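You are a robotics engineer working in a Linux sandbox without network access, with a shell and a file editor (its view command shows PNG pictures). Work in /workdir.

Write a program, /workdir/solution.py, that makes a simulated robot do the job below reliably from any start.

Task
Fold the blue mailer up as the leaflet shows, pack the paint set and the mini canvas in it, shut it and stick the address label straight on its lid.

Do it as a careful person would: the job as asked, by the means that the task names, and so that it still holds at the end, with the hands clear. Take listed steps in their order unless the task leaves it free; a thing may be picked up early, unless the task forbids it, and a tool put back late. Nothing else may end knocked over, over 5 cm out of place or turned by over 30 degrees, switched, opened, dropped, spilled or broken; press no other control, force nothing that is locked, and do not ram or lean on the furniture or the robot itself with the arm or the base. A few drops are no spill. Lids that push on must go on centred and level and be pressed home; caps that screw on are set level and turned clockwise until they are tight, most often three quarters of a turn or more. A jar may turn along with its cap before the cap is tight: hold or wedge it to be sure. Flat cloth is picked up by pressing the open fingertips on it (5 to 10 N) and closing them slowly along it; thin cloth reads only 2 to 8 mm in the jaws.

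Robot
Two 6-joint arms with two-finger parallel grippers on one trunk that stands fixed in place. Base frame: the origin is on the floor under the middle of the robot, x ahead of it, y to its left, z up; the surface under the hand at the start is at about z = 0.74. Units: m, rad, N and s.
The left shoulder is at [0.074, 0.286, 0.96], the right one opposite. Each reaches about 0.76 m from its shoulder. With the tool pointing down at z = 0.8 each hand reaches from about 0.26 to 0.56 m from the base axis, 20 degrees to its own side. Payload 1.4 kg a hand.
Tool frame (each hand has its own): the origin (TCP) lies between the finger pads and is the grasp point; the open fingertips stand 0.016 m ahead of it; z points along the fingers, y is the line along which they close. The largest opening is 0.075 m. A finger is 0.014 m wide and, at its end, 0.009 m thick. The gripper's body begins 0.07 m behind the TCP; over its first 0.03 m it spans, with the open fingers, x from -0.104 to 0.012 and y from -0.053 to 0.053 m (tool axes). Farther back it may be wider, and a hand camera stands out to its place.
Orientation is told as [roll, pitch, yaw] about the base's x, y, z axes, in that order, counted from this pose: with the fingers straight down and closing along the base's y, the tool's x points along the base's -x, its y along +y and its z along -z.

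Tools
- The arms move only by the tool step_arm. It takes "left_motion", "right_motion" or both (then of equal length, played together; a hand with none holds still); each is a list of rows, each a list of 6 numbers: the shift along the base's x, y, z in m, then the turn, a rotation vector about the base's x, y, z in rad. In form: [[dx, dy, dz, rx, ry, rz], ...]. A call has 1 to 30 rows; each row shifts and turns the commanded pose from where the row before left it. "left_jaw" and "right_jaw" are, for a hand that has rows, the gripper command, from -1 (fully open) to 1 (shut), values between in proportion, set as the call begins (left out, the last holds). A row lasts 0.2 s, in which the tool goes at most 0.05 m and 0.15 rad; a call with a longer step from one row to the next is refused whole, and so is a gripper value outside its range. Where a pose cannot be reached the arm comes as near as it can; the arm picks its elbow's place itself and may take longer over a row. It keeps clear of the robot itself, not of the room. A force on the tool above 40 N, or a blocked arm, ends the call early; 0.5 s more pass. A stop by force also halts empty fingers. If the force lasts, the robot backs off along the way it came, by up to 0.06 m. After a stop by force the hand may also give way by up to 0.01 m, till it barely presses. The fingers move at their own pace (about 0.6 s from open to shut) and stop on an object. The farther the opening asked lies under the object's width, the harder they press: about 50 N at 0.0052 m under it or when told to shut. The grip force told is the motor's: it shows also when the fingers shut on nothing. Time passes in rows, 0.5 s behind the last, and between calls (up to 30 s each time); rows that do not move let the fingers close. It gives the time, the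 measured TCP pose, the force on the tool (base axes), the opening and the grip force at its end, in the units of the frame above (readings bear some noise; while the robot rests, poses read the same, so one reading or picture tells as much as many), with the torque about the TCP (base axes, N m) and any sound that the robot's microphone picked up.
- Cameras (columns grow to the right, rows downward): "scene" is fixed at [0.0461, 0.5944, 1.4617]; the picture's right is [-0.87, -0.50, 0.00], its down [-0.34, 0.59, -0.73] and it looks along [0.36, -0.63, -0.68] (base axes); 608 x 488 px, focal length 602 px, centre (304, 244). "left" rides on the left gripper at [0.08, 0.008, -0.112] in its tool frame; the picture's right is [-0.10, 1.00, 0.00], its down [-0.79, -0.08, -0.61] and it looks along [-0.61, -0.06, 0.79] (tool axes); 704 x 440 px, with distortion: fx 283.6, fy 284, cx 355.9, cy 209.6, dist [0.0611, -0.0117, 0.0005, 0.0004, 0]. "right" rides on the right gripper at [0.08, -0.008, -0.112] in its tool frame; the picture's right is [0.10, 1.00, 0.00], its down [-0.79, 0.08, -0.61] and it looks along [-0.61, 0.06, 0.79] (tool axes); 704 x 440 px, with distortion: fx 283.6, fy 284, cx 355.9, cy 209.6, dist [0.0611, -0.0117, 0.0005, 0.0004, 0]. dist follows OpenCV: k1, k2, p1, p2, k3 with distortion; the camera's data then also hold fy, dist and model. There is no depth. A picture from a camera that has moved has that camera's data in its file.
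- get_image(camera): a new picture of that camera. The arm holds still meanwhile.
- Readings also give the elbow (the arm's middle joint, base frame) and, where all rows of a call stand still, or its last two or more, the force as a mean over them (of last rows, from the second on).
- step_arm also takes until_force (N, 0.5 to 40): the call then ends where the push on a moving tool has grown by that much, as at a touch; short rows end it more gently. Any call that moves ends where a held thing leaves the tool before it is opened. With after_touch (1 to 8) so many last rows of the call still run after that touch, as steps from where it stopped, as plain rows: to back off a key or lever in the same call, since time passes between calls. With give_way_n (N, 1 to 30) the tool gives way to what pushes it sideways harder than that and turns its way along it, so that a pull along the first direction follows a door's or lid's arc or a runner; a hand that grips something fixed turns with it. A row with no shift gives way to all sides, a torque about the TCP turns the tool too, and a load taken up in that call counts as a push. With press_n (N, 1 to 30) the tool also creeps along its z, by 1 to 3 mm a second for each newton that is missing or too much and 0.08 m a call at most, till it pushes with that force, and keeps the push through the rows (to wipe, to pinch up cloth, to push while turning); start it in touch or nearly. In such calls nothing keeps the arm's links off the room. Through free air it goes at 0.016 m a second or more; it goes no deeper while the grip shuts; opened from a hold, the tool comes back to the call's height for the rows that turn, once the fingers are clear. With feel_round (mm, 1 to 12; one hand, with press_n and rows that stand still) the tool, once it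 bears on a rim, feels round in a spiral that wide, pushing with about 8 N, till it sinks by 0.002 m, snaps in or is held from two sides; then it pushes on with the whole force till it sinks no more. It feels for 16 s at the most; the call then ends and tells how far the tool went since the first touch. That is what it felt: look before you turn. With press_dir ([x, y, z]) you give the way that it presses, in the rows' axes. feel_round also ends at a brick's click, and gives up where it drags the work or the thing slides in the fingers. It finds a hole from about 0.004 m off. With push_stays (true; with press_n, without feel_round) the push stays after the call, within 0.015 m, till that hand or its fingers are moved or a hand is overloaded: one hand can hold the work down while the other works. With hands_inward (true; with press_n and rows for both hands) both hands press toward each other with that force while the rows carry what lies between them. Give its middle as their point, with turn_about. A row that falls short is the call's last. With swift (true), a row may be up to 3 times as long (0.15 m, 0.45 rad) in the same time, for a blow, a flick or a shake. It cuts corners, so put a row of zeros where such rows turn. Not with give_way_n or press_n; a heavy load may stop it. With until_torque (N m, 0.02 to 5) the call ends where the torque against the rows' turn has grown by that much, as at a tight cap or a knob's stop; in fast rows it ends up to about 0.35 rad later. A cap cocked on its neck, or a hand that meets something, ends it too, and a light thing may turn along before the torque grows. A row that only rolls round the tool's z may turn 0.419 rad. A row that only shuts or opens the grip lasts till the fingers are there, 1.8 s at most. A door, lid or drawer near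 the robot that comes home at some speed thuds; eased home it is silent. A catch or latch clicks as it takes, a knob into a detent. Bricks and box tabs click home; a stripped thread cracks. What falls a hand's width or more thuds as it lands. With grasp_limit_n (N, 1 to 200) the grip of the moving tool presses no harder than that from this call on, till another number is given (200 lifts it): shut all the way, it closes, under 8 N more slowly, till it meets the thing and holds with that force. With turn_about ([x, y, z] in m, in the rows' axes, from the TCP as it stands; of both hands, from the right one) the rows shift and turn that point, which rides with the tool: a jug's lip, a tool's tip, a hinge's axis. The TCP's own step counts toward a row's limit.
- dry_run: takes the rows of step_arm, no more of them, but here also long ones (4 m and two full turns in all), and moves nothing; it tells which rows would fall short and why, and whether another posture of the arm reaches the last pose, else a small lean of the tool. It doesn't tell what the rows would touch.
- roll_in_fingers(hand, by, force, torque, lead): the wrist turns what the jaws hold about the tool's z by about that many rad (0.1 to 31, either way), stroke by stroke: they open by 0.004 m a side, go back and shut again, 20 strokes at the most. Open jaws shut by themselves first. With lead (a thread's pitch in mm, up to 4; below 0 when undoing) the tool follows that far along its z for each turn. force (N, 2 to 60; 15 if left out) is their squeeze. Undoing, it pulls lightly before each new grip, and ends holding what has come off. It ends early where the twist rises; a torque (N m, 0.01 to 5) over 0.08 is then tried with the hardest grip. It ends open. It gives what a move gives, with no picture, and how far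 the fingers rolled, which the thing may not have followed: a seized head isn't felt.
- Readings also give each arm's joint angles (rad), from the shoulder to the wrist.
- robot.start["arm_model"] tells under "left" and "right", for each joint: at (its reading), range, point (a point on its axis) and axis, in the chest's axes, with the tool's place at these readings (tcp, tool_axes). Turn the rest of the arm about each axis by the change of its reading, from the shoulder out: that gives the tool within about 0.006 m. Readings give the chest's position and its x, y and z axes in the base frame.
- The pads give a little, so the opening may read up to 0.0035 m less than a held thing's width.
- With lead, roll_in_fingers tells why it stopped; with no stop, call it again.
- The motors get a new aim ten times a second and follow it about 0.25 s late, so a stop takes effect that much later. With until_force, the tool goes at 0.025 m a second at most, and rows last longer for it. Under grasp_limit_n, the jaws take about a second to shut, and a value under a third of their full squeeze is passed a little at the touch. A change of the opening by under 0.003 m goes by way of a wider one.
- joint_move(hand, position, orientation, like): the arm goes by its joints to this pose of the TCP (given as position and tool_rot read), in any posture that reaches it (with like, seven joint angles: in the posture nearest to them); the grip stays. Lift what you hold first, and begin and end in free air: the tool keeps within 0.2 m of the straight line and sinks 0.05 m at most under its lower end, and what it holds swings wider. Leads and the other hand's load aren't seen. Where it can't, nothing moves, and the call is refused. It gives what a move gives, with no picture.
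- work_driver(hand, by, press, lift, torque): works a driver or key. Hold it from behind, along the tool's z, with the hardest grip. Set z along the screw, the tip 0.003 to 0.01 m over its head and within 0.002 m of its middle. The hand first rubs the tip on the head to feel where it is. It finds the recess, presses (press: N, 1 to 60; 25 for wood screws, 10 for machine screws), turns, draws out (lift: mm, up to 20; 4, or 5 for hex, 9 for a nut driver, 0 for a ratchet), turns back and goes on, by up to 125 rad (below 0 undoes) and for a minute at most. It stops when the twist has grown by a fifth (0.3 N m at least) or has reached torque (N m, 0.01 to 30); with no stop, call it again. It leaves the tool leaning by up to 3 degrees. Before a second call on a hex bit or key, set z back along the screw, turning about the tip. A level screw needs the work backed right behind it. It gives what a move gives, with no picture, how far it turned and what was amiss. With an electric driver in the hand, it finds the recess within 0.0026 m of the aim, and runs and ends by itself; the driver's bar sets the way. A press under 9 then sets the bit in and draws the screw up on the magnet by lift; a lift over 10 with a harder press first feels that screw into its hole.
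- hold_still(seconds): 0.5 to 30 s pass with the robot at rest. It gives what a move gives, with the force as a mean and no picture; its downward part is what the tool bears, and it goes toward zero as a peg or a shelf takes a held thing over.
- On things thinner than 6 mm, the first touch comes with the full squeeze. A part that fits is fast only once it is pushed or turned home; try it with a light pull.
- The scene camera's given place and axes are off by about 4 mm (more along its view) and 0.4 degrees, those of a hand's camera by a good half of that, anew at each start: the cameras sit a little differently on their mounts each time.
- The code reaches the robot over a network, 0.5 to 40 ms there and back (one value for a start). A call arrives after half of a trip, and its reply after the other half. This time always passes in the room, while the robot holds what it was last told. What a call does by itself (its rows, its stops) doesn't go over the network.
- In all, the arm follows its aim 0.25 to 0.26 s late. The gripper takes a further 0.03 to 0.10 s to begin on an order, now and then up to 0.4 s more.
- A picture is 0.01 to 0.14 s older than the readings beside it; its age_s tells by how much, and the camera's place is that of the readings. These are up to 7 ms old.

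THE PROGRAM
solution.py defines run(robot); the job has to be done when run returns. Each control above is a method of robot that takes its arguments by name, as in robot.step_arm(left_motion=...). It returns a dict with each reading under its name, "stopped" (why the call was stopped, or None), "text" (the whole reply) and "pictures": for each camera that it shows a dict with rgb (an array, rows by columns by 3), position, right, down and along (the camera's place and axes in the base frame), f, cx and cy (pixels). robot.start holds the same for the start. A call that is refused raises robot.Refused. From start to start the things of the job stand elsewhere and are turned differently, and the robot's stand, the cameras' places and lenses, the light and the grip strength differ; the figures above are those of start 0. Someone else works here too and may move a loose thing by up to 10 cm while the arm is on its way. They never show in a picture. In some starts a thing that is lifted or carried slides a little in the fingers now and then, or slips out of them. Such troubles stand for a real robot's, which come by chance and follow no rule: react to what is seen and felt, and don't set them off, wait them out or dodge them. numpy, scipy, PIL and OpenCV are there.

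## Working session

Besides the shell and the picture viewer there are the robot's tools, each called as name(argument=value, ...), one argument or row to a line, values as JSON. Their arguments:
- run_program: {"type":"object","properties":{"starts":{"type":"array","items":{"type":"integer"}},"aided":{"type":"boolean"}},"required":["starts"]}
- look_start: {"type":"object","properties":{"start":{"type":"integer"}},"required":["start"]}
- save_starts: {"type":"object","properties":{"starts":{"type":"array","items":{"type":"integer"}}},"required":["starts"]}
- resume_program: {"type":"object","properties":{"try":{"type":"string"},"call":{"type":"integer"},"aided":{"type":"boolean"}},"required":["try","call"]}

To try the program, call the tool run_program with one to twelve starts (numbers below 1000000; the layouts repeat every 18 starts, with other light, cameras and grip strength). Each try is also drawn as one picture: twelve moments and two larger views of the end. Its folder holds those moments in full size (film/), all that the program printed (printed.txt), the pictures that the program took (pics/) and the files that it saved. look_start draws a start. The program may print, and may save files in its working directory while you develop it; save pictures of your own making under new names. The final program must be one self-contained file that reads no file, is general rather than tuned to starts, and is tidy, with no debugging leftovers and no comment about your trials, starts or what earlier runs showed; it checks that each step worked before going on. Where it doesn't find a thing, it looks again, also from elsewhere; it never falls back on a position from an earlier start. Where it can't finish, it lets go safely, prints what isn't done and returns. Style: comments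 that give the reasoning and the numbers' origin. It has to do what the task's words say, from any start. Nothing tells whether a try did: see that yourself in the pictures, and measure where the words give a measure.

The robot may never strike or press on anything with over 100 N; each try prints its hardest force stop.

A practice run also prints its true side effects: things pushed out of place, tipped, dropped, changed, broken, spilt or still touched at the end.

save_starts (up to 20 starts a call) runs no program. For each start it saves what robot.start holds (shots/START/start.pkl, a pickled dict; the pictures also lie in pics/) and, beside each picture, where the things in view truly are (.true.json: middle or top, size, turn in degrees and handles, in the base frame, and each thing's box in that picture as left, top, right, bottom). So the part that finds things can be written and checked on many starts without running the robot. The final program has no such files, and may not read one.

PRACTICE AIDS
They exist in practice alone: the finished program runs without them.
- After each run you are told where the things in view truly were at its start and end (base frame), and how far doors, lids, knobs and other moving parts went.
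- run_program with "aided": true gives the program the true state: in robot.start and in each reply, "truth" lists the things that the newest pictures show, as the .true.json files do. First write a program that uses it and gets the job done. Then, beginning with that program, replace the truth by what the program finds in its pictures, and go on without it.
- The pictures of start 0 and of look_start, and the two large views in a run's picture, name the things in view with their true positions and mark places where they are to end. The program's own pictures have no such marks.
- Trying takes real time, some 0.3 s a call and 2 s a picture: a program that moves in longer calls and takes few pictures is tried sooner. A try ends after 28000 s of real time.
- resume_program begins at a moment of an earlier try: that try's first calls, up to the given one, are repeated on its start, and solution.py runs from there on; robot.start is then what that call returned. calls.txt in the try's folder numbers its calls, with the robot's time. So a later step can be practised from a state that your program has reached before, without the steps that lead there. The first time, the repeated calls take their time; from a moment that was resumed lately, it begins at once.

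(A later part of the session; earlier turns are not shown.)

View /workdir/pics/z.png

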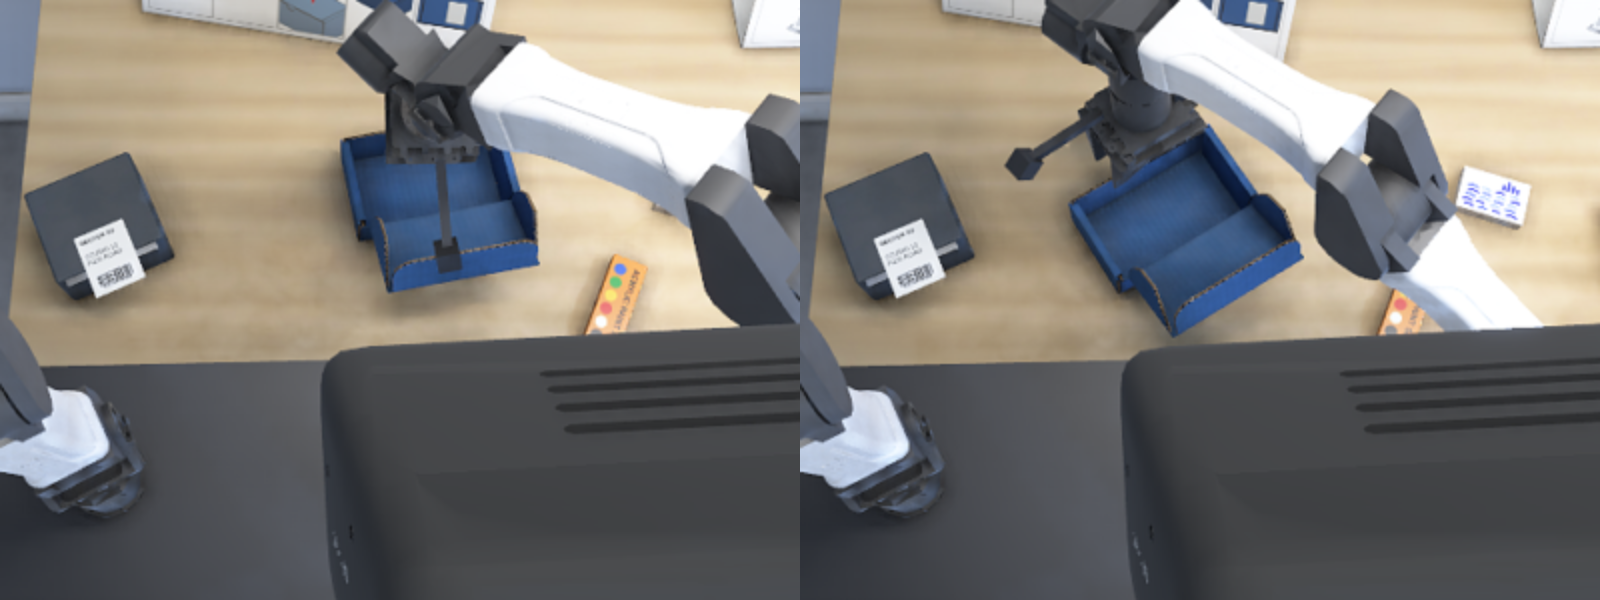

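```bash
cd /workdir; ls; cat t32.py; wc -l src/*.py
```

```text
b
body.py
build.py
cal0.py
cal3.py
dr.py
draw.py
e20.py
e21.py
e22.py
e23.py
e24.py
e25.py
e26.py
e27.py
e28.py
e29.py
e30.py
e31.py
e32.py
e33.py
e34.py
e35.py
e36.py
e37.py
e38.py
e39.py
e40.py
e41.py
e42.py
e43.py
e44.py
e45.py
e46.py
e47.py
e48.py
e49.py
e50.py
e51.py
e52.py
e53.py
e54.py
e55.py
f
fix_003_start0.pkl
fix_003_start7.pkl
fs.py
g
geo0.py
guard.py
hit.py
l
lg.py
lk.py
maps.py
mock.py
o
old
pics
pv.py
r1.py
r2.py
r3.py
r4.py
r5.py
r6.py
r7.py
r8.py
reach.py
replay.py
rooms
rp.py
runs
rv.py
s7.py
shots
solution.py
src
st.py
start0
stiff.py
stops.py
sv.py
t1.py
t10.py
t11.py
t12.py
t13.py
t14.py
t15.py
t16.py
t17.py
t18.py
t19.py
t2.py
t20.py
t21.py
t22.py
t23.py
t24.py
t25.py
t26.py
t27.py
t28.py
t29.py
t3.py
t30.py
t31.py
t32.py
t4.py
t5.py
t6.py
t7.py
t7all.sh
t7all.txt
t8.py
t9.py
tab.py
tr.py
ts.py
util.py
v0.py
v1.py
v2.py
v3.py
v4.py
v5.py
v6.py
v7.py
x.py
x_085.py
x_old.py
z.png
exec(open("t16.py").read().rsplit("if __name"+"__",1)[0])
def closeup(run,mk='j',k=0):
    M=pickle.load(open(f'runs/{run}/marks.pkl','rb')); b=state(run,mk); L=pickle.load(open(f'runs/{run}/log.pkl','rb'))
    idx=[i for i in range(M[mk]['n']+1,len(L)) if L[i][0]=='get_image']; i=idx[k]; cams=[]
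    rg=Rig.__new__(Rig); rg.arms=b.rig.arms; rg.scene=M[mk]['scene']
    j=max(j for j in range(i) if L[j][0]!='get_image')
    for a in b.arms: a.read(L[j][2])
    for ii in (i,i+1):
        r=L[ii][2]; name=list(r['pictures'])[0]; p=r['pictures'][name]; p['rgb']=cv2.imread(f'runs/{run}/'+p['rgb'])
        class Rb: get_image=staticmethod(lambda camera:r)
        rg.robot=Rb; cams.append(_look(rg,name))
    tr=[t for n,k,r in L[:i+1] for t in r.get('truth',[]) if t['name']=='address label'][-1]
    return b,cams,tr,M[mk]['extra']['G']
def paint(c):
    o=np.zeros_like(c.rgb)
    for k,v in dict(white=(255,255,255),dark=(70,70,70),wood=(160,120,40),card=(0,0,255),orange=(255,80,0)).items(): o[c.shows(k)>0]=v
    o[c.hidden>0]=(0,90,0); return o
if __name__=='__main__':
  ims=[]
  for run in ('087_start83','087_start97','087_start99'):
    b,cams,tr,G=closeup(run); c=cams[0]; o=paint(c)
    px=c.project(apply(b.label.T,np.c_[b.label.outline,[0.075]*4])); cv2.polylines(o,[px.astype(np.int32)],True,(255,0,0)); ims+=[c.rgb,o]
  grid([cv2.resize(i,None,fx=.8,fy=.8) for i in ims],2)
   237 src/arm.py
   434 src/bench.py
   146 src/blank.py
    38 src/dev.py
   580 src/fold.py
    99 src/hand.py
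    44 src/job.py
   185 src/kin.py
   139 src/mailer.py
   311 src/pack.py
   325 src/plan.py
    80 src/see.py
   286 src/sight.py
   117 src/survey.py
    97 src/things.py
  3118 total
```

```bash
cd /workdir; cat src/things.py
```

```text
class Thing:
    """A loose thing, known by the colour and the size (m) of its top."""

    def __init__(self, name, colour, length, width, height):
        self.name, self.colour, self.height = name, colour, height
        self.half = np.array([length, width, height]) / 2
        self.outline = np.array(box_corners(-1, 1, -1, 1)) * self.half[:2]
        self.T = None   # on the table under its middle
        self.packed = self.moved_aside = False

    def boxes(self):
        """The room that it takes: poses and half sizes."""
        return [(shifted(self.T, self.height / 2 * EZ), self.half)]

    def grasp(self, flip, tilt):
        """The tool pose across its width, in its own frame; the fingertips stay 4 mm above what it lies on."""
        axes = rot((flip < 0) * np.pi * EZ) @ DOWN @ rot(math.radians(tilt) * EY)
        return with_tip([0, 0, 0.004 + 0.006 * abs(math.sin(math.radians(tilt)))], axes)

    def layers(self):
        """Outlines on its top, each with what its colours count for it."""
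        return [(self.outline, {self.colour: 1, "wood": -1, "card": -0.5})]

    def silhouette(self, camera):
        return 1 - camera.shows("wood") - camera.shows("card") - camera.hidden

    def find(self, cameras, near=None, within=0.0):
        """Looks for it all over the table, or within some distance of a pose and at its level. Tells if it is there."""
        cell, corner, shape, level = 0.004, np.array([0.1, -0.66]), (170, 290), TABLE
        if near is not None:
            corner, shape, level = near[:2, 3] - within - 0.07, (round(2 * (within + 0.07) / cell),) * 2, near[2, 3]
        layers = []
        for outline, colours in self.layers():
            votes = (sum(weight * camera.shows(colour) for colour, weight in colours.items()) for camera in cameras)
            layers.append((outline, mosaic(cameras, votes, cell, corner, shape, level + self.height)))
        T, quality = match_outlines(layers, cell, corner, 3, 6)
        debug('   quality', self.name, float(quality))
        if quality > 0.4:
            self.T = self.refined(cameras, shifted(T, (level - TABLE) * EZ))
        return quality > 0.4

    def refined(self, cameras, T):
        """The pose near T at which its rim best fits its silhouette in the nearest pictures."""
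        rim, normals = edge_points(self.outline, 0.003)
        views = []
        for camera in sorted(cameras, key=lambda c: np.linalg.norm(c.T[:3, 3] - T[:3, 3])):
            # Where a side is turned to the camera, its lower edge is the rim.
            facing = dot(apply(inv(T), camera.T[:3, 3]) - rim, normals) > 0
            points = rim + (self.height - 2 * self.half[2] * facing)[:, None] * EZ
            pixels = camera.project(apply(T, points + np.array([-0.008, 0.008])[:, None, None] * normals))
            seen = (camera.inside(pixels) & (sample(camera.hidden, pixels) == 0)).all(0)
            if seen.mean() > 0.6 and len(views) < 6:
                views.append((camera, cv2.GaussianBlur(self.silhouette(camera), (0, 0), 1), points[seen], normals[seen]))

        def moved(x):
            return T @ pose([x[0], x[1], 0], rot(x[2] / self.half[0] * EZ))

        def misfit(x, depths):
            return sum((np.sign(depths) @ sample(image, camera.project(apply(moved(x), points + depths[:, None, None] * out)))).sum()
                       for camera, image, points, out in views)

        x = np.zeros(3)
        for reach in (0.006, 0.002):
            x = optimize.minimize(misfit, x, (np.linspace(-reach, reach, 6),), "Nelder-Mead", options={
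                "initial_simplex": x + reach * np.eye(4, 3), "xatol": 1e-4, "fatol": 1.0}).x
        return moved(x)


class Label(Thing):
    """The label, which sticks out over the front edge of its dark feeder; its y runs toward the feeder."""
    BEHIND, FEEDER = 0.0475, np.array([0.06, 0.059, 0.0375])   # the feeder's middle from the label's; its half sizes

    def __init__(self):
        super().__init__("label", "white", 0.054, 0.07, 0)
        self.height = 2 * self.FEEDER[2]
        self.stuck = Thing("label", "white", *2 * self.half)   # the same once it is on the lid

    def boxes(self):
        # The label itself is brushed off by the lightest touch, so it is given 5 mm more.
        return [(self.T @ pose([0, behind, self.height / 2]), half)
                for behind, half in ((self.BEHIND, self.FEEDER), (0, self.half + [0.005, 0.005, self.height / 2]))]

    def layers(self):
        x, y, _ = self.FEEDER
        top = box_corners(-x, x, self.BEHIND - y, self.BEHIND + y)
        notch = self.outline[[0, 3, 2, 1]].clip([-1, self.BEHIND - y], 1)
        return [(self.outline, {"white": 1, "dark": -1, "wood": -1, "card": -1}),
                (np.vstack([top[:1], notch, top[1:]]), {"dark": 1, "white": -1, "wood": -1, "card": -1})]

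    def silhouette(self, camera):
        return camera.shows("white")


def loose_things():
    return Thing("paint set", "orange", 0.11, 0.038, 0.018), Thing("canvas", "white", 0.076, 0.051, 0.017), Label()
```

```bash
cd /workdir; export OMP_NUM_THREADS=1 OPENBLAS_NUM_THREADS=1; sed -i 's/_look(rg,name)/Rig.look(rg,name)/' t32.py; python3 t32.py; cat src/see.py src/survey.py
```

```text
class Camera:
    """A picture with its lens, and the pose (columns: right, down, along) it was taken from."""

    def __init__(self, picture):
        self.rgb = np.asarray(picture["rgb"])
        self.f = np.array([picture["f"], picture.get("fy", picture["f"])])
        # The given centre counts from the picture's corner, numpy from the first pixel's middle.
        self.centre = np.array([picture["cx"], picture["cy"]]) - 0.5
        self.dist = np.array(picture.get("dist", np.zeros(5)), float)
        axes = np.array([picture["right"], picture["down"], picture["along"]], float).T
        self.T = pose(picture["position"], Rotation.from_matrix(axes).as_matrix())
        self.given, self.arm = self.T, None
        self.hidden, self.colours = np.zeros(self.rgb.shape[:2], np.uint8), {}

    @property
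    def chroma(self):
        return self.rgb[..., 2].astype(np.float32) - self.rgb[..., 0]

    @property
    def blue(self):
        return self.chroma / (self.rgb[..., 2].astype(np.float32) + self.rgb[..., 0] + 20)

    def shows(self, colour):
        """1 where the picture has a colour, else 0. The limits lie between what the things show in any light."""
        if not self.colours:
            blue, light = self.blue, self.rgb.max(-1)
            # Colour casts and glare differ, so the other colours are told from the table as it looks in this picture.
            table = np.median(np.r_[blue[(blue < -0.06) & (light > 85)][::7], -0.12])
            warm = blue < 0.5 * table
            grey, orange = ~warm & (blue < 0.2), (blue < 1.4 * table - 0.04) & (light > 85)
            masks = {"card": blue > 0.22, "wood": warm & ~orange & (light > 85), "orange": orange,
                     "white": grey & (light > 135), "dark": grey & (light < 125)}
            self.colours = {name: np.packbits(mask & (self.hidden == 0)) for name, mask in masks.items()}
        return np.unpackbits(self.colours[colour], count=self.hidden.size).reshape(self.hidden.shape).astype(np.float32)

    def hide(self, balls):
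        """Marks what lies behind the hull of some balls."""
        depth = (balls[:, :3] - self.T[:3, 3]) @ self.T[:3, 2]
        balls = balls[depth > 0.02]
        # The balls cut the corners of the fingers' roots, which are nearest to the hand's camera.
        margin = np.interp(depth[depth > 0.02], [0.08, 0.14], [0.008, 0.002])[:, None, None]
        if len(balls):
            ring = np.array([(math.cos(a), math.sin(a), 0) for a in np.arange(8) * np.pi / 4]) @ self.T[:3, :3].T
            pixels = self.project(balls[:, None, :3] + (balls[:, None, 3:] + margin) * ring).reshape(-1, 2)
            cv2.fillConvexPoly(self.hidden, cv2.convexHull(pixels.astype(np.int32)), 1)

    def project(self, points, T=None):
        T = self.T if T is None else T
        p = (np.asarray(points, float) - T[:3, 3]) @ T[:3, :3]
        z = np.maximum(p[..., 2], 1e-3)
        x, y = p[..., 0] / z, p[..., 1] / z
        k1, k2, p1, p2, k3 = self.dist
        r2 = np.minimum(x * x + y * y, 3.0)   # the polynomial holds inside the picture only
        g = 1 + r2 * (k1 + r2 * (k2 + r2 * k3))
        out = np.stack([x * g + 2 * p1 * x * y + p2 * (r2 + 2 * x * x),
                        y * g + p1 * (r2 + 2 * y * y) + 2 * p2 * x * y], -1)
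        return out * self.f + self.centre

    def rays(self, pixels):
        K = np.array([[self.f[0], 0, self.centre[0]], [0, self.f[1], self.centre[1]], [0, 0, 1]])
        p = cv2.undistortPoints(np.asarray(pixels, float).reshape(-1, 1, 2), K, self.dist).reshape(-1, 2)
        return np.c_[p, np.ones(len(p))] @ self.T[:3, :3].T

    def on_plane(self, pixels, z):
        d = self.rays(pixels)
        return self.T[:3, 3] + d * ((z - self.T[2, 3]) / d[:, 2])[:, None]

    def inside(self, pixels, border=2):
        h, w = self.rgb.shape[:2]
        return ((pixels[..., 0] > border) & (pixels[..., 0] < w - 1 - border)
                & (pixels[..., 1] > border) & (pixels[..., 1] < h - 1 - border))


def sample(image, pixels):
    p = np.asarray(pixels, np.float32)
    flat = p.reshape(-1, p.shape[-2], 2) if p.ndim > 2 else p[None]
    out = cv2.remap(image, flat[..., 0], flat[..., 1], cv2.INTER_LINEAR, borderMode=cv2.BORDER_REPLICATE)
    return out.reshape(p.shape[:-1] + image.shape[2:])


def parking(arm, eye):
    """Above everything that stands on the table, and as far back as it takes to leave the fixed camera's view free."""
    rays = np.array([unit([x, y, TABLE] - eye) for x in np.linspace(0.25, 0.5, 6) for y in np.linspace(-0.25, 0.2, 10)])

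    def hides(T):
        balls = arm.kin.shape(T, OPEN_HAND)
        near = np.linalg.norm(np.cross(rays[:, None], balls[:, :3] - eye), axis=-1) < balls[:, 3] + 0.02
        return max(near.any(1).mean(), 0.1)

    return min((pose([x, arm.side * y, 0.98], DOWN) for x, y in ((0.25, 0.42), (0.15, 0.52), (0.08, 0.54))), key=hides)


def overviews(arm):
    """Poses from which the hand's camera sees the things on the arm's own side and in the middle."""
    return [pose([0.36, arm.side * y, z], attitude(arm, yaw)) for y, z, yaw in ((0.33, 0.96, -40), (0.2, 0.96, 40), (0.05, 0.98, 0))]


def attitude(arm, yaw=0, outward=0, back=0):
    """Tool axes: turned inward by yaw, the wrist then leaning to its own side and to the robot (degrees)."""
    lean = np.radians([-arm.side * outward, -back, 0])
    return rot(lean) @ rot(np.radians(-arm.side * yaw) * EZ) @ DOWN


# The attitudes span those in which the hands later work; every other one is taken from higher up.
SURVEY_ATTITUDES = [(0, 0, 0), (0, 25, -15), (0, 45, 0), (-45, 35, 0), (-70, 15, 10), (-45, 0, 0), (0, -20, 10),
                    (0, 0, 35), (45, 30, 25), (85, 0, 30), (90, 35, 0), (90, 0, 0), (45, 15, -20), (40, 0, 0)]


def survey_pose(arm, lens, blank, axes, clearance):
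    """The pose in this attitude from which the hand's camera sees most of the blank's rim."""
    height = TABLE + clearance - (OPEN_HAND[:, :3] @ axes.T)[:, 2].min()
    rim = apply(blank, RIM[::4])
    # The leaflet stands just behind the blank.
    farthest = max(0.50, rim[:, 0].max())
    options = []
    for x, y in itertools.product(np.arange(0.22, 0.47, 0.03), np.arange(-0.08, 0.27, 0.03)):
        T = pose([x, arm.side * y, height], axes)
        shape = placed(T, OPEN_HAND)
        if shape[:, 0].max() < farthest and trunk_gap(shape) > 0.04:
            pixels = lens.project(rim, T @ arm.mount)
            # The gripper hides the picture's lower half; a view from nearer the middle is sharper.
            seen = lens.inside(pixels, 15) & (pixels[:, 1] < 250)
            options.append((-seen.mean() + 0.5 * np.linalg.norm(T[:2, 3] - rim[:, :2].mean(0)), x, y, T))
    for *_, T in sorted(options)[:25]:
        if arm.kin.margin(arm.kin.posture(T)) > 0.08:
            return T
    return None


def fit_calibration(rig, sightings, blank):
    """Both arms' calibrations and the blank's pose, from camera poses that were seen against the blank."""
    arms = list(rig.arms.values())
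    size = len(Arm.SPREAD)
    weights = {id(c): c.arm.weight(c.q) for c, _, _ in sightings if c.arm}
    whiten = [np.linalg.inv(np.linalg.cholesky(covariance)) for _, _, covariance in sightings]

    def unpack(z):
        fixes = {arm: Arm.USUAL + Arm.SPREAD * z[3 + k * size:3 + (k + 1) * size] for k, arm in enumerate(arms)}
        return on_table(*(np.r_[blank[:2, 3], yaw_of(blank)] + 0.05 * z[:3])), fixes

    def errors(z):
        place, fixes = unpack(z)
        out = [z]
        for (camera, seen, _), W in zip(sightings, whiten):
            arm, T = camera.arm, camera.given
            if arm:
                T = arm.correction(camera.q, fixes[arm], weights[id(camera)]) @ camera.reading @ arm.lens(fixes[arm])
            d = inv(place @ seen) @ T
            out.append(W @ np.r_[d[:3, 3], cv2.Rodrigues(d[:3, :3])[0].ravel()])
        return np.concatenate(out)

    z, left_over, _ = least_squares(errors, np.zeros(3 + 2 * size), 1e-3, 4.0, 3)
    place, fixes = unpack(z)
    for arm in arms:
        command = arm.solve(arm.aim)[0]
        arm.fix = fixes[arm]
        arm.aim = arm.correction(arm.q) @ command
    return place, left_over[len(z):].reshape(-1, 6)


def calibrate(bench):
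    """Finds the flat blank and uses it as the target on which both arms are calibrated. Gives it and all the views."""
    rig, arms = bench.rig, bench.arms
    start = [Camera(p) for p in rig.robot.start["pictures"].values()]
    bench.park()
    views = [rig.look(name) for name in ("scene",) + HANDS]
    blank, quality = find_blank(start + views)
    if quality < 0.5:
        raise Trouble("the flat mailer isn't to be seen")
    for arm in arms:
        lens = Camera(rig.robot.start["pictures"][arm.hand])
        poses = overviews(arm)[:2]
        # 0.1 m clears the label feeder, the tallest thing near the blank.
        poses += [survey_pose(arm, lens, blank, attitude(arm, *angles), 0.15 - 0.05 * (k % 4 > 0))
                  for k, angles in enumerate(SURVEY_ATTITUDES)]
        for T in poses:
            if T is not None:
                with contextlib.suppress(Trouble):
                    bench.travel(arm, T)
                    views.append(rig.look(arm.hand))
        bench.park(arm)
    sightings = []
    for camera in views:
        found = locate_camera(camera, blank, 0.12 if camera.arm else 0.02)
        if found:
            # How far the scene camera's given pose may be off.
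            given = np.diag([0.004, 0.004, 0.008, 0.007, 0.007, 0.007]) ** 2 * (camera.arm is None)
            sightings.append((camera, found[0], found[1] + given))
    blank, errors = fit_calibration(rig, sightings, blank)
    for camera in views[1:]:
        camera.T = camera.arm.correction(camera.q) @ camera.reading @ camera.arm.lens()
    for camera, seen, _ in sightings:
        camera.T = blank @ seen
    debug('calibration', len(sightings), len(views), np.sqrt((errors ** 2).mean(0)))
    return blank, views
```

```bash
cd /workdir; cat src/bench.py
```

```text
class Bench:
    """The robot with what it knows of the table and the mailer."""

    def __init__(self, rig):
        self.rig, self.arms = rig, list(rig.arms.values())
        self.room, self.mailer = Room.unseen(), Mailer(np.eye(4))
        self.things = *self.goods, self.label = loose_things()
        self.parking = {arm: parking(arm, rig.scene[:3, 3]) for arm in self.arms}

    def survey(self):
        blank, views = calibrate(self)
        self.mailer, self.rig.scene = Mailer(blank), views[0].T
        for thing in self.things:
            if not thing.find(views):
                raise Trouble(f"the {thing.name} isn't to be seen")
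        self.room = Room.mapped(views, blank, [thing.boxes()[0] for thing in self.things])
        self.note_things()

    def note_things(self, without=None):
        self.room.set_things([box for thing in self.things if thing is not without and not thing.packed for box in thing.boxes()])

    def other(self, arm):
        return self.rig.right if arm is self.rig.left else self.rig.left

    def clear(self, arm, poses, shape, commands=None):
        """The clearance of each pose from the room, the robot and the mailer."""
        poses, other = np.array(poses), self.other(arm)
        balls = arm.kin.shape(poses, shape)
        gaps = [self.room.gap(balls), self.mailer.gap(balls)]
        for own, others in ((poses, other.aim), (arm.commanded(poses) if commands is None else commands, other.command)):
            beside = other.kin.shape(others, hand_shape(other.opening), True)
            gaps.append([gap_between(b, beside) for b in arm.kin.shape(own, shape, True)])
        return np.min(gaps, 0)

    def travel(self, arm, target, width=None):
        """To a pose through free air: by the joints, lifted and drawn back as far as it takes."""
        kin, shape = arm.kin, np.vstack([hand_shape(max(arm.opening, width or 0)), arm.load])
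        command, end = arm.solve(target)
        if kin.margin(end) < 0:
            raise Trouble(f"the {arm.hand} hand can't reach {np.round(target[:3, 3], 3)}")
        start = kin.posture(arm.command)
        start = arm.q if np.isnan(start).any() else start
        share = np.linspace(0, 1, 21)
        joints = start + share[:, None] * (end - start)
        direct = [kin.forward(q)[0] for q in joints]
        corrections = np.array([between(arm.aim @ inv(direct[0]), target @ inv(command), s) for s in share])
        bulge = np.minimum(1, 5 * np.minimum(share, 1 - share))
        best = (-np.inf, None)
        for up, back, out in DETOURS:
            bent = kin.posture(np.array([shifted(T, b * np.array([-back, arm.side * out, up]))
                                         for b, T in zip(bulge, direct)]))
            if np.isnan(bent).any():
                continue
            bent = np.clip(bent, np.minimum(joints, kin.range[:, 0] + 0.06), np.maximum(joints, kin.range[:, 1] - 0.06))
            path = np.array([kin.forward(q)[0] for q in bent])
            gaps = self.clear(arm, corrections @ path, shape, path)
            spare = (gaps - np.minimum(0.02, np.interp(share, [0, 0.2, 0.8, 1], [gaps[0], 0.02, 0.02, gaps[-1]]))).min()
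            if spare > best[0] + 0.002 and bent[1:-1, 2].min() > 0.5:
                best = (spare, path)
            if best[0] > -0.002:
                break
        if best[0] < -0.018:
            raise Trouble(f"the {arm.hand} hand finds no free way")
        rows = [arm.correction(kin.posture(T)) @ T for T in thinned(best[1], 0.25)[:-1]]
        self.rig.play({arm: rows + [target]}, None if width is None else {arm: width})
        self.rig.settle(arm)

    def park(self, *arms):
        for arm in arms or self.arms:
            if np.linalg.norm(arm.aim - self.parking[arm]) > 0.01:
                self.travel(arm, self.parking[arm])

    def look(self, arm, *loose, stay=False, thorough=False):
        """Brings the mailer's state up to date, from more places if need be; loose are the creases just worked on.

        Tells whether the pictures have left nothing open.
        """
        expected, near = self.mailer, self.mailer.at("floor", 0, 40)
        views, scenes = [], []
        for count in range(5):
            views.append(Sight(self.rig.look(arm.hand), near))
            scenes.append(Sight(self.rig.look("scene"), near))
            scene = max(scenes, key=lambda sight: (sight.votes > 0).sum())
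            fit = Fit([scene] + views[-3:], expected, loose)
            if fit.misfit > 0.8:
                fit = max(fit, Fit(fit.sights, expected, loose if count < 2 else NAMES, wide=True), key=lambda f: f.score)
            debug_fit(self, fit, count)
            if fit.misfit < 0.8:
                self.mailer, near = fit.mailer, fit.mailer.at("floor", 0, 40)
                if stay or count > 1 or not (fit.open_questions() or thorough and count == 0):
                    # What counts is where things are for the hands, so the fixed camera follows theirs by degrees.
                    self.rig.scene = between(scene.calibrated, scene.camera.T, 0.5 * (fit.misfit < 0.6))
                    return not fit.open_questions()
            if stay:
                break
            if not self.other(arm).retreat:
                with contextlib.suppress(Trouble):
                    self.park(self.other(arm))
                arm = self.other(arm) if count == 2 else arm
            self.view(arm, fit.open_questions(), views)
        if fit.misfit > 1.2:
            raise Trouble("the mailer can't be made out")
        self.mailer = fit.mailer
        return False

    def view(self, arm, wanted, earlier):
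        """Takes the hand to where its camera sees some panels well, and from another side than before."""
        m, wanted = self.mailer, NAMES if "floor" in wanted else wanted or NAMES
        target = np.mean([apply(m.frame(name), EDGES[name].mean(0)) for name in wanted], 0) / 2 + m.at("floor", 0, 0, 30) / 2
        options = []
        for *angles, distance in itertools.product(range(-90, 91, 45), (-25, 0, 25, 45), (-25, 0, 25), (0.24, 0.29)):
            axes = attitude(arm, *angles)
            # The middle of what the fingers leave free of the picture lies 17 degrees off their direction.
            eye = target - distance * axes @ [-0.29, 0, 0.96]
            T = pose(eye - axes @ arm.mount[:3, 3], axes)
            if arm.room(T) > 0.012 and self.clear(arm, [T], OPEN_HAND)[0] > 0.035:
                weights = marks_seen(eye, 60, state_of(m)[None])[2][0]
                seen = sum(math.sqrt(weights[MARK_PANEL == NAMES.index(name)].sum()) for name in wanted)
                apart = min((np.linalg.norm(unit(eye - target) - unit(sight.eye - target)) for sight in earlier), default=1)
                options.append((seen * (0.4 + min(apart, 0.6)) / (1 + rows_between(arm.aim, T, 0.25) / 100), len(options), T))
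        for *_, T in sorted(options, reverse=True)[:4]:
            with contextlib.suppress(Trouble):
                return self.travel(arm, T)
        self.park(arm)

    def slide(self, arm, way, stations):
        """Takes hold of the mailer and slides it through some stations."""
        rig, start, width = self.rig, stations[0], way.how[1]
        above, grasp = way.poses
        self.park(self.other(arm))
        self.travel(arm, start @ above, width)
        rig.move({arm: start @ grasp}, speed=0.1)
        rig.grip({arm: 0}, grasp_limit_n=30)
        if 0.001 < arm.opening < 0.013:
            rig.play({arm: thinned([shifted(S @ grasp, 0.006 * EZ) for S in stations] + [stations[-1] @ grasp], 0.12)})
            self.mailer = self.mailer.moved(stations[-1])
        rig.grip({arm: width})
        rig.move({arm: self.mailer.T @ above}, speed=0.15)

    def shove(self, choices, routes):
        """Pushes the flat blank by its cut edge toward where some step can be done. Tells if it found a way to."""
        m, best, corners = self.mailer, (-np.inf,), np.pad(box_corners(-0.1, 0.1, -0.05, 0.15), ((0, 0), (0, 2)))

        def values(stations):
            for choice in choices:
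                choice.weigh(stations)
            return np.clip([choice.value for choice in choices], 0, 0.02).max(0)

        def apart(stations, T):
            return np.linalg.norm(placed(stations, corners) - placed(T, corners), axis=-1).mean(-1)

        near = routes.stations[np.argsort(apart(routes.stations, m.T))[:3000:2]]
        good = near[values(near) > GOOD]
        for point, out in zip(*edge_points(OUTLINE, 0.03)):
            # The finger comes down 0.008 m off the edge; the blank may go less far than foreseen, or farther.
            stations = m.T @ np.array([pushed(point, -out, length) for length in (0.035, 0.05, 0.065)])
            if rims_gap(m.rims(), stations, self.room).min() < 0.006 or not self.room.bears(placed(stations, MIDDLE)).all():
                continue
            # Leaning toward the robot, the fingers reach the far edges too.
            for lean, arm, turn in itertools.product((0, 18, 32), self.arms, (90, 180, 270)):
                axes = m.own().leaning(180 - math.degrees(yaw_of(m.T)), lean, math.degrees(math.atan2(out[1], out[0])) + turn)
                first, last = (standing_on(point + along * out, axes) for along in (0.015, -0.043))
                way = Way([shifted(first, 0.05 * EZ), first, last, shifted(last, 0.05 * EZ)], SHUT_HAND, None)
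                if (m.own().gap(placed(first, SHUT_HAND)) > 0.002 and self.room.bears((m.T @ way.poses)[:, :3, 3])
                        and way.clearance(arm, m.T[None], self.room, True)[0] > 0.01):
                    worth = values(stations).mean() - 0.2 * apart(good, stations[1]).min(initial=1)
                    best = max(best, (worth, arm, way, stations[1]), key=lambda option: option[0])
                    break
        if len(best) == 1:
            return False
        _, arm, way, station = best
        debug('shove', arm.hand, tip_of(way.poses[1]) * 1000, station[:2, 3], math.degrees(yaw_of(station)), best[0])
        above, first, last, away = m.T @ way.poses
        self.park(self.other(arm))
        self.travel(arm, above, 0)
        self.rig.move({arm: shifted(first, 0.008 * EZ)}, speed=0.1)
        self.rig.move({arm: [arm.loaded(T, -4 * EZ) for T in (first, last)] + [shifted(between(last, first, 0.1), 0.008 * EZ)]}, speed=0.03)
        self.rig.move({arm: away}, speed=0.1)
        self.mailer = m.moved(station)
        self.look(arm, thorough=True)
        return True

    def arrange(self, steps):
        """Slides the mailer, if need be, to where one of some steps can be done; gives that step and its plan."""
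        for attempt in range(8):
            choices = [Choice(step, self) for step in steps]
            here, step = max(((c.best(0), c.step) for c in choices), key=lambda o: o[0][0])
            if here[0] > (GOOD if attempt == 0 else 0.009):
                return step, here[1:]
            routes = Routes(self)
            reached = np.flatnonzero(np.isfinite(routes.cost))
            # A sample of the stations will do; it is densest near by.
            odds = np.random.default_rng(attempt).random(len(reached)) * (routes.cost[reached] + 20)
            reached = reached[np.argsort(np.where(reached == routes.first, 0, odds))[:2500]]
            for choice in choices:
                choice.weigh(routes.stations[reached])
            # A station counts by the steps that it serves well, less the trouble of getting there.
            worth = lambda value: np.where(value > TIGHT, np.minimum(value / (1.5 * GOOD), 1) ** 2, 0)
            total = lambda worths: worths.max(0) + 0.25 * worths.sum(0)
            hope = total(np.array([worth(c.value) for c in choices])) - routes.cost[reached] / 300
            best = (-np.inf, None, None)
            for k in np.argsort(-hope)[:400]:
                if hope[k] < best[0] + 0.03:
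                    break
                values = np.array([c.best(k)[0] for c in choices])
                score = total(worth(values)) - routes.cost[reached[k]] / 300
                if values.max() > TIGHT and score > best[0]:
                    best = (score, reached[k], values)
            if best[1] is None:
                if max(self.mailer.angles.values()) < 30 and attempt < 4 and self.shove(choices, routes) or self.make_room(0.25):
                    continue
                raise Trouble("there is no room to " + steps[0].name)
            if best[1] == routes.first:
                return step, here[1:]
            debug('station', routes.stations[best[1]][:2, 3], round(math.degrees(yaw_of(routes.stations[best[1]]))), best[2] * 1000, routes.cost[best[1]])
            (arm, way), stations = routes.first_stroke(best[1])
            debug('   slide', arm.hand, way.how[0], len(stations))
            try:
                self.slide(arm, way, stations)
            except Trouble as trouble:
                debug('!!', trouble)
                self.withdraw([arm])
            self.look(arm)
        raise Trouble("the mailer can't be brought into place to " + steps[0].name)

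    def do(self, steps):
        """Does some steps in the order that their places suggest, each until the mailer shows that it has worked."""
        tries = dict.fromkeys(steps, 0)
        while steps := [step for step in steps if not step.done(self.mailer, tries[step])]:
            step = max(steps, key=tries.get)
            if tries[step] >= 5:
                raise Trouble("it didn't work to " + step.name)
            step, (arm, way, holder, *holds) = self.arrange(steps)
            debug('--', step.name, arm.hand, way.how, *[hold.how for hold in holds])
            tries[step] += 1
            step.failures += ((arm, way.how, self.mailer.T),)
            try:
                if not holds:
                    self.park(holder)
                step.run(self, arm, way, holder, *holds)
            except Trouble as trouble:
                debug('!!', trouble)
                self.withdraw([arm, holder], step.opening)
                self.look(arm, *step.loose, thorough=True)

    def grasps_on(self, thing, mind_mailer=True):
        """For each arm and tilt of the hand with which a thing can be picked up: the clearance and the grasp."""
        self.note_things(without=thing)
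        found = {}
        # The jaws square a thing up that lies a little askew between them.
        for arm, tilt, flip, skew in itertools.product(self.arms, (0, -12, 12, -24, 24, -36, 36), (1, -1), (0, -0.25, 0.25)):
            G = thing.T @ pose(axes=rot(skew * EZ)) @ thing.grasp(flip, tilt)
            way = Way([shifted(G, 0.075 * EZ), G], hand_shape(2 * thing.half[1] + 0.02), None)
            gap = way.clearance(arm, np.eye(4)[None], self.room, True)[0]
            if mind_mailer:
                gap = min(gap, self.mailer.gap(placed(way.poses, upper(way.shape, 0.006))).min() + 0.004)
            gap = min(gap, 0.01) if skew else gap
            if gap > found.get((arm, tilt), (TIGHT,))[0]:
                found[arm, tilt] = (gap, G)
        self.note_things()
        return found

    def find_again(self, thing, arm):
        """Looks for a thing where it should be; if it isn't there, all over the table and in the box."""
        cameras = [self.rig.look(name) for name in (arm.hand, "scene")]
        if not thing.find(cameras, thing.T, 0.11):
            self.park()
            cameras = [self.rig.look("scene")]
            for seeker in self.arms:
                for T in overviews(seeker):
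                    with contextlib.suppress(Trouble):
                        self.travel(seeker, T)
                        cameras.append(self.rig.look(seeker.hand))
                self.park(seeker)
            in_box = [shifted(self.mailer.T, (CARD + level) * EZ) for level in (0, self.goods[0].height)]
            if not (any(thing.find(cameras, T, 0.04) for T in in_box if thing in self.goods) or thing.find(cameras)):
                raise Trouble(f"the {thing.name} isn't to be seen")
        thing.packed = (np.abs(apply(inv(self.mailer.T), thing.T[:3, 3])[:2]) < [0.05, 0.025]).all()
        self.note_things()
        debug_found(self, thing)

    def find_stuck_label(self, arm):
        """Looks for the label on the lid, a second time with the hands out of the way. Tells if it is there."""
        lid = shifted(self.mailer.T, HEIGHT / 1000 * EZ)
        for again in (False, True):
            if again:
                self.park()
                self.view(arm, ["lid"], [])
            if self.label.stuck.find([self.rig.look(name) for name in (arm.hand, "scene")], lid, 0.05):
                return True
        return False

    def confirm(self, thing, arm):
        """Looks at a thing from close by before it is touched; gives the small change of its pose."""
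        before, hovering = thing.T, arm.aim
        self.find_again(thing, arm)
        change = inv(before) @ thing.T
        change = change @ pose(axes=rot(np.pi * (change[0, 0] < 0) * EZ))
        if np.linalg.norm(change[:3, 3]) > 0.015 or abs(yaw_of(change)) > 0.15 or np.linalg.norm(arm.aim - hovering) > 0.01:
            raise Trouble(f"the {thing.name} has been moved")
        return before @ change @ inv(before)

    def carry(self, thing, arm, flip, tilt, goal):
        """Picks a thing up and sets it down at goal; 0.075 m up, it passes over the box's walls."""
        rig, width = self.rig, 2 * thing.half[1]
        _, G = self.grasps_on(thing).get((arm, tilt), (0, None))
        if G is None:
            raise Trouble(f"the {thing.name} can't be got at")
        self.travel(arm, shifted(G, 0.075 * EZ), min(0.075, width + 0.024))
        G = self.confirm(thing, arm) @ G
        rig.move({arm: [shifted(G, 0.04 * EZ), G]}, speed=0.1)
        rig.play({arm: [arm.aim] * 5}, {arm: 0}, grasp_limit_n=30)

        def held():
            return abs(arm.opening - width + 0.001) < 0.004

        try:
            if held():
                rig.move({arm: shifted(G, 0.075 * EZ)}, speed=0.12)
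                arm.load = placed(inv(G) @ thing.T, np.pad(np.vstack([thing.outline, thing.outline / 2]), ((0, 0), (0, 2))))
            self.note_things(without=thing)
            # If the way to the goal turns out to be barred, the thing is put back where it was.
            for place, G in ((goal, goal @ thing.grasp(flip, tilt)), (thing.T, G)):
                with contextlib.suppress(Trouble):
                    if held():
                        self.travel(arm, shifted(G, 0.075 * EZ))
                    if held():
                        rig.move({arm: shifted(G, 0.015 * EZ)}, speed=0.1)
                        rig.move({arm: G}, speed=0.04)
                if not held():
                    raise Trouble(f"the {thing.name} isn't in the hand")
                if np.linalg.norm(tip_of(arm.now()) - tip_of(G)) < 0.012:
                    break
                rig.move({arm: shifted(arm.aim, max(0, G[2, 3] + 0.075 - arm.aim[2, 3]) * EZ)}, speed=0.1)
            rig.grip({arm: width + 0.008})
            rig.move({arm: shifted(G, 0.075 * EZ)}, speed=0.12)
            thing.T = place
        finally:
            arm.load = arm.load[:0]
            self.find_again(thing, arm)

    def move_aside(self, thing):
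        """Carries a thing that is in the way to the edge of where the hands reach."""
        thing.moved_aside = True
        for _ in range(3):
            grasps = self.grasps_on(thing)
            self.note_things(without=thing)
            places = np.array([on_table(x, y, yaw) for x, y, yaw in itertools.product(
                np.arange(0.22, 0.56, 0.02), np.arange(-0.6, 0.6, 0.02), np.radians(np.arange(0, 180, 30)))])
            rim = np.pad(np.vstack([thing.outline * 1.3, thing.outline * [0, 1.8]]), ((0, 0), (0, 2)))
            spots = placed(places, rim)
            free = np.minimum(self.room.gap(spots, "card"), self.mailer.gap(spots) - 0.03)
            places = places[self.room.bears(spots) & (free > 0.02)]
            # The mailer is worked on midway between the shoulders.
            far = np.minimum(np.abs(places[:, 1, 3] + 0.05), 0.42) - 0.1 * np.linalg.norm(places[:, :2, 3] - thing.T[:2, 3], axis=1)
            best = (-np.inf,)
            for ((arm, tilt), (gap, _)), flip in itertools.product(grasps.items(), (1, -1)):
                G = thing.grasp(flip, tilt)
                gaps = Way([shifted(G, 0.075 * EZ), G], OPEN_HAND, None).clearance(arm, places, self.room, True)
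                worth = np.where(gaps > GOOD, far + 5 * min(gap, GOOD) + np.minimum(gaps, 0.03) - 5e-4 * abs(tilt), -np.inf)
                if len(worth) and worth.max() > best[0]:
                    best = (worth.max(), arm, flip, tilt, places[worth.argmax()])
            self.note_things()
            if len(best) == 1:
                return
            debug('aside', thing.name, thing.T[:2, 3], best[1].hand, best[2:4], best[4][:2, 3])
            try:
                self.park(self.other(best[1]))
                return self.carry(thing, *best[1:])
            except Trouble as trouble:
                debug('!!', trouble)
                self.withdraw([best[1]])

    def make_room(self, within):
        """Moves the thing aside that is nearest to the mailer, if any is within some distance."""
        gaps = {thing: self.mailer.gap(placed(thing.T, np.pad(along_outline(thing.outline, 0.01), ((0, 0), (0, 1)))))
                for thing in self.goods if not thing.moved_aside and not thing.packed}
        near = [thing for thing in sorted(gaps, key=gaps.get) if gaps[thing] < within]
        for thing in near[:1]:
            self.move_aside(thing)
        return bool(near)

    def withdraw(self, arms, opening=0.03):
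        """Lets go, draws the hands back out the way their fingers point, as far as they can, and parks them."""
        for arm in arms:
            arm.retreat = None
        for arm in arms:
            with contextlib.suppress(Trouble):
                if arm.aim[2, 3] < TABLE + 0.2:
                    self.rig.move({arm: arm.now()}, speed=0.1)
        for arm in sorted(arms, key=lambda arm: arm.opening > 0.001):
            if arm.aim[2, 3] < TABLE + 0.2:
                with contextlib.suppress(Trouble):
                    if 0.001 < arm.opening < opening:
                        self.rig.grip({arm: opening})
                        self.rig.move({arm: arm.now()}, speed=0.1)
                options = [shifted(arm.aim, length * unit(up * EZ - arm.aim[:3, 2]))
                           for length in (0.11, 0.08, 0.05, 0.02) for up in (0, 0.4, 1, 10)]
                with contextlib.suppress(Trouble, StopIteration):
                    self.rig.move({arm: next(T for T in options if arm.room(T) > 0.002)}, speed=0.1)
        for arm in list(arms) * 2:
            with contextlib.suppress(Trouble):
                self.park(arm)

    def press(self, arm, hold, force, first=True):
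        """Holds the mailer down with shut fingertips; if this comes first, the other hand makes way."""
        above, T = self.mailer.T @ hold.poses
        other = self.other(arm)
        beside = other.kin.shape(other.aim, OPEN_HAND, True)
        if first and min(gap_between(arm.kin.shape(P, SHUT_HAND, True), beside) for P in (above, T)) < 0.05:
            self.park(other)
        self.travel(arm, above, 0)
        self.rig.move({arm: shifted(T, -0.012 * T[:3, 2])}, speed=0.15)
        self.rig.move({arm: [shifted(T, -0.003 * EZ), arm.loaded(T, -force * EZ)]}, speed=0.06)
        arm.retreat = [T, above]

    def let_go(self, arm):
        way, arm.retreat = arm.retreat, None
        self.rig.move({arm: way}, speed=0.15)


# Ways round: how far up, back to the robot and out to the arm's own side; the shortest first.
DETOURS = sorted(itertools.product((0, 0.03, 0.06, 0.1, 0.15), (0, 0.04, 0.08, -0.04), (0, 0.06, 0.12)),
                 key=np.linalg.norm)


def thinned(poses, speed):
    """Rows at a steady speed along closely spaced poses."""
    length = np.cumsum([0] + [rows_between(A, B, speed) + 1e-6 for A, B in zip(poses, poses[1:])])
    places = np.interp(np.linspace(0, length[-1], math.ceil(length[-1]) + 1)[1:], length, np.arange(len(poses)))
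    return [between(poses[min(int(s), len(poses) - 2)], poses[min(int(s), len(poses) - 2) + 1],
                    s - min(int(s), len(poses) - 2)) for s in places]
```

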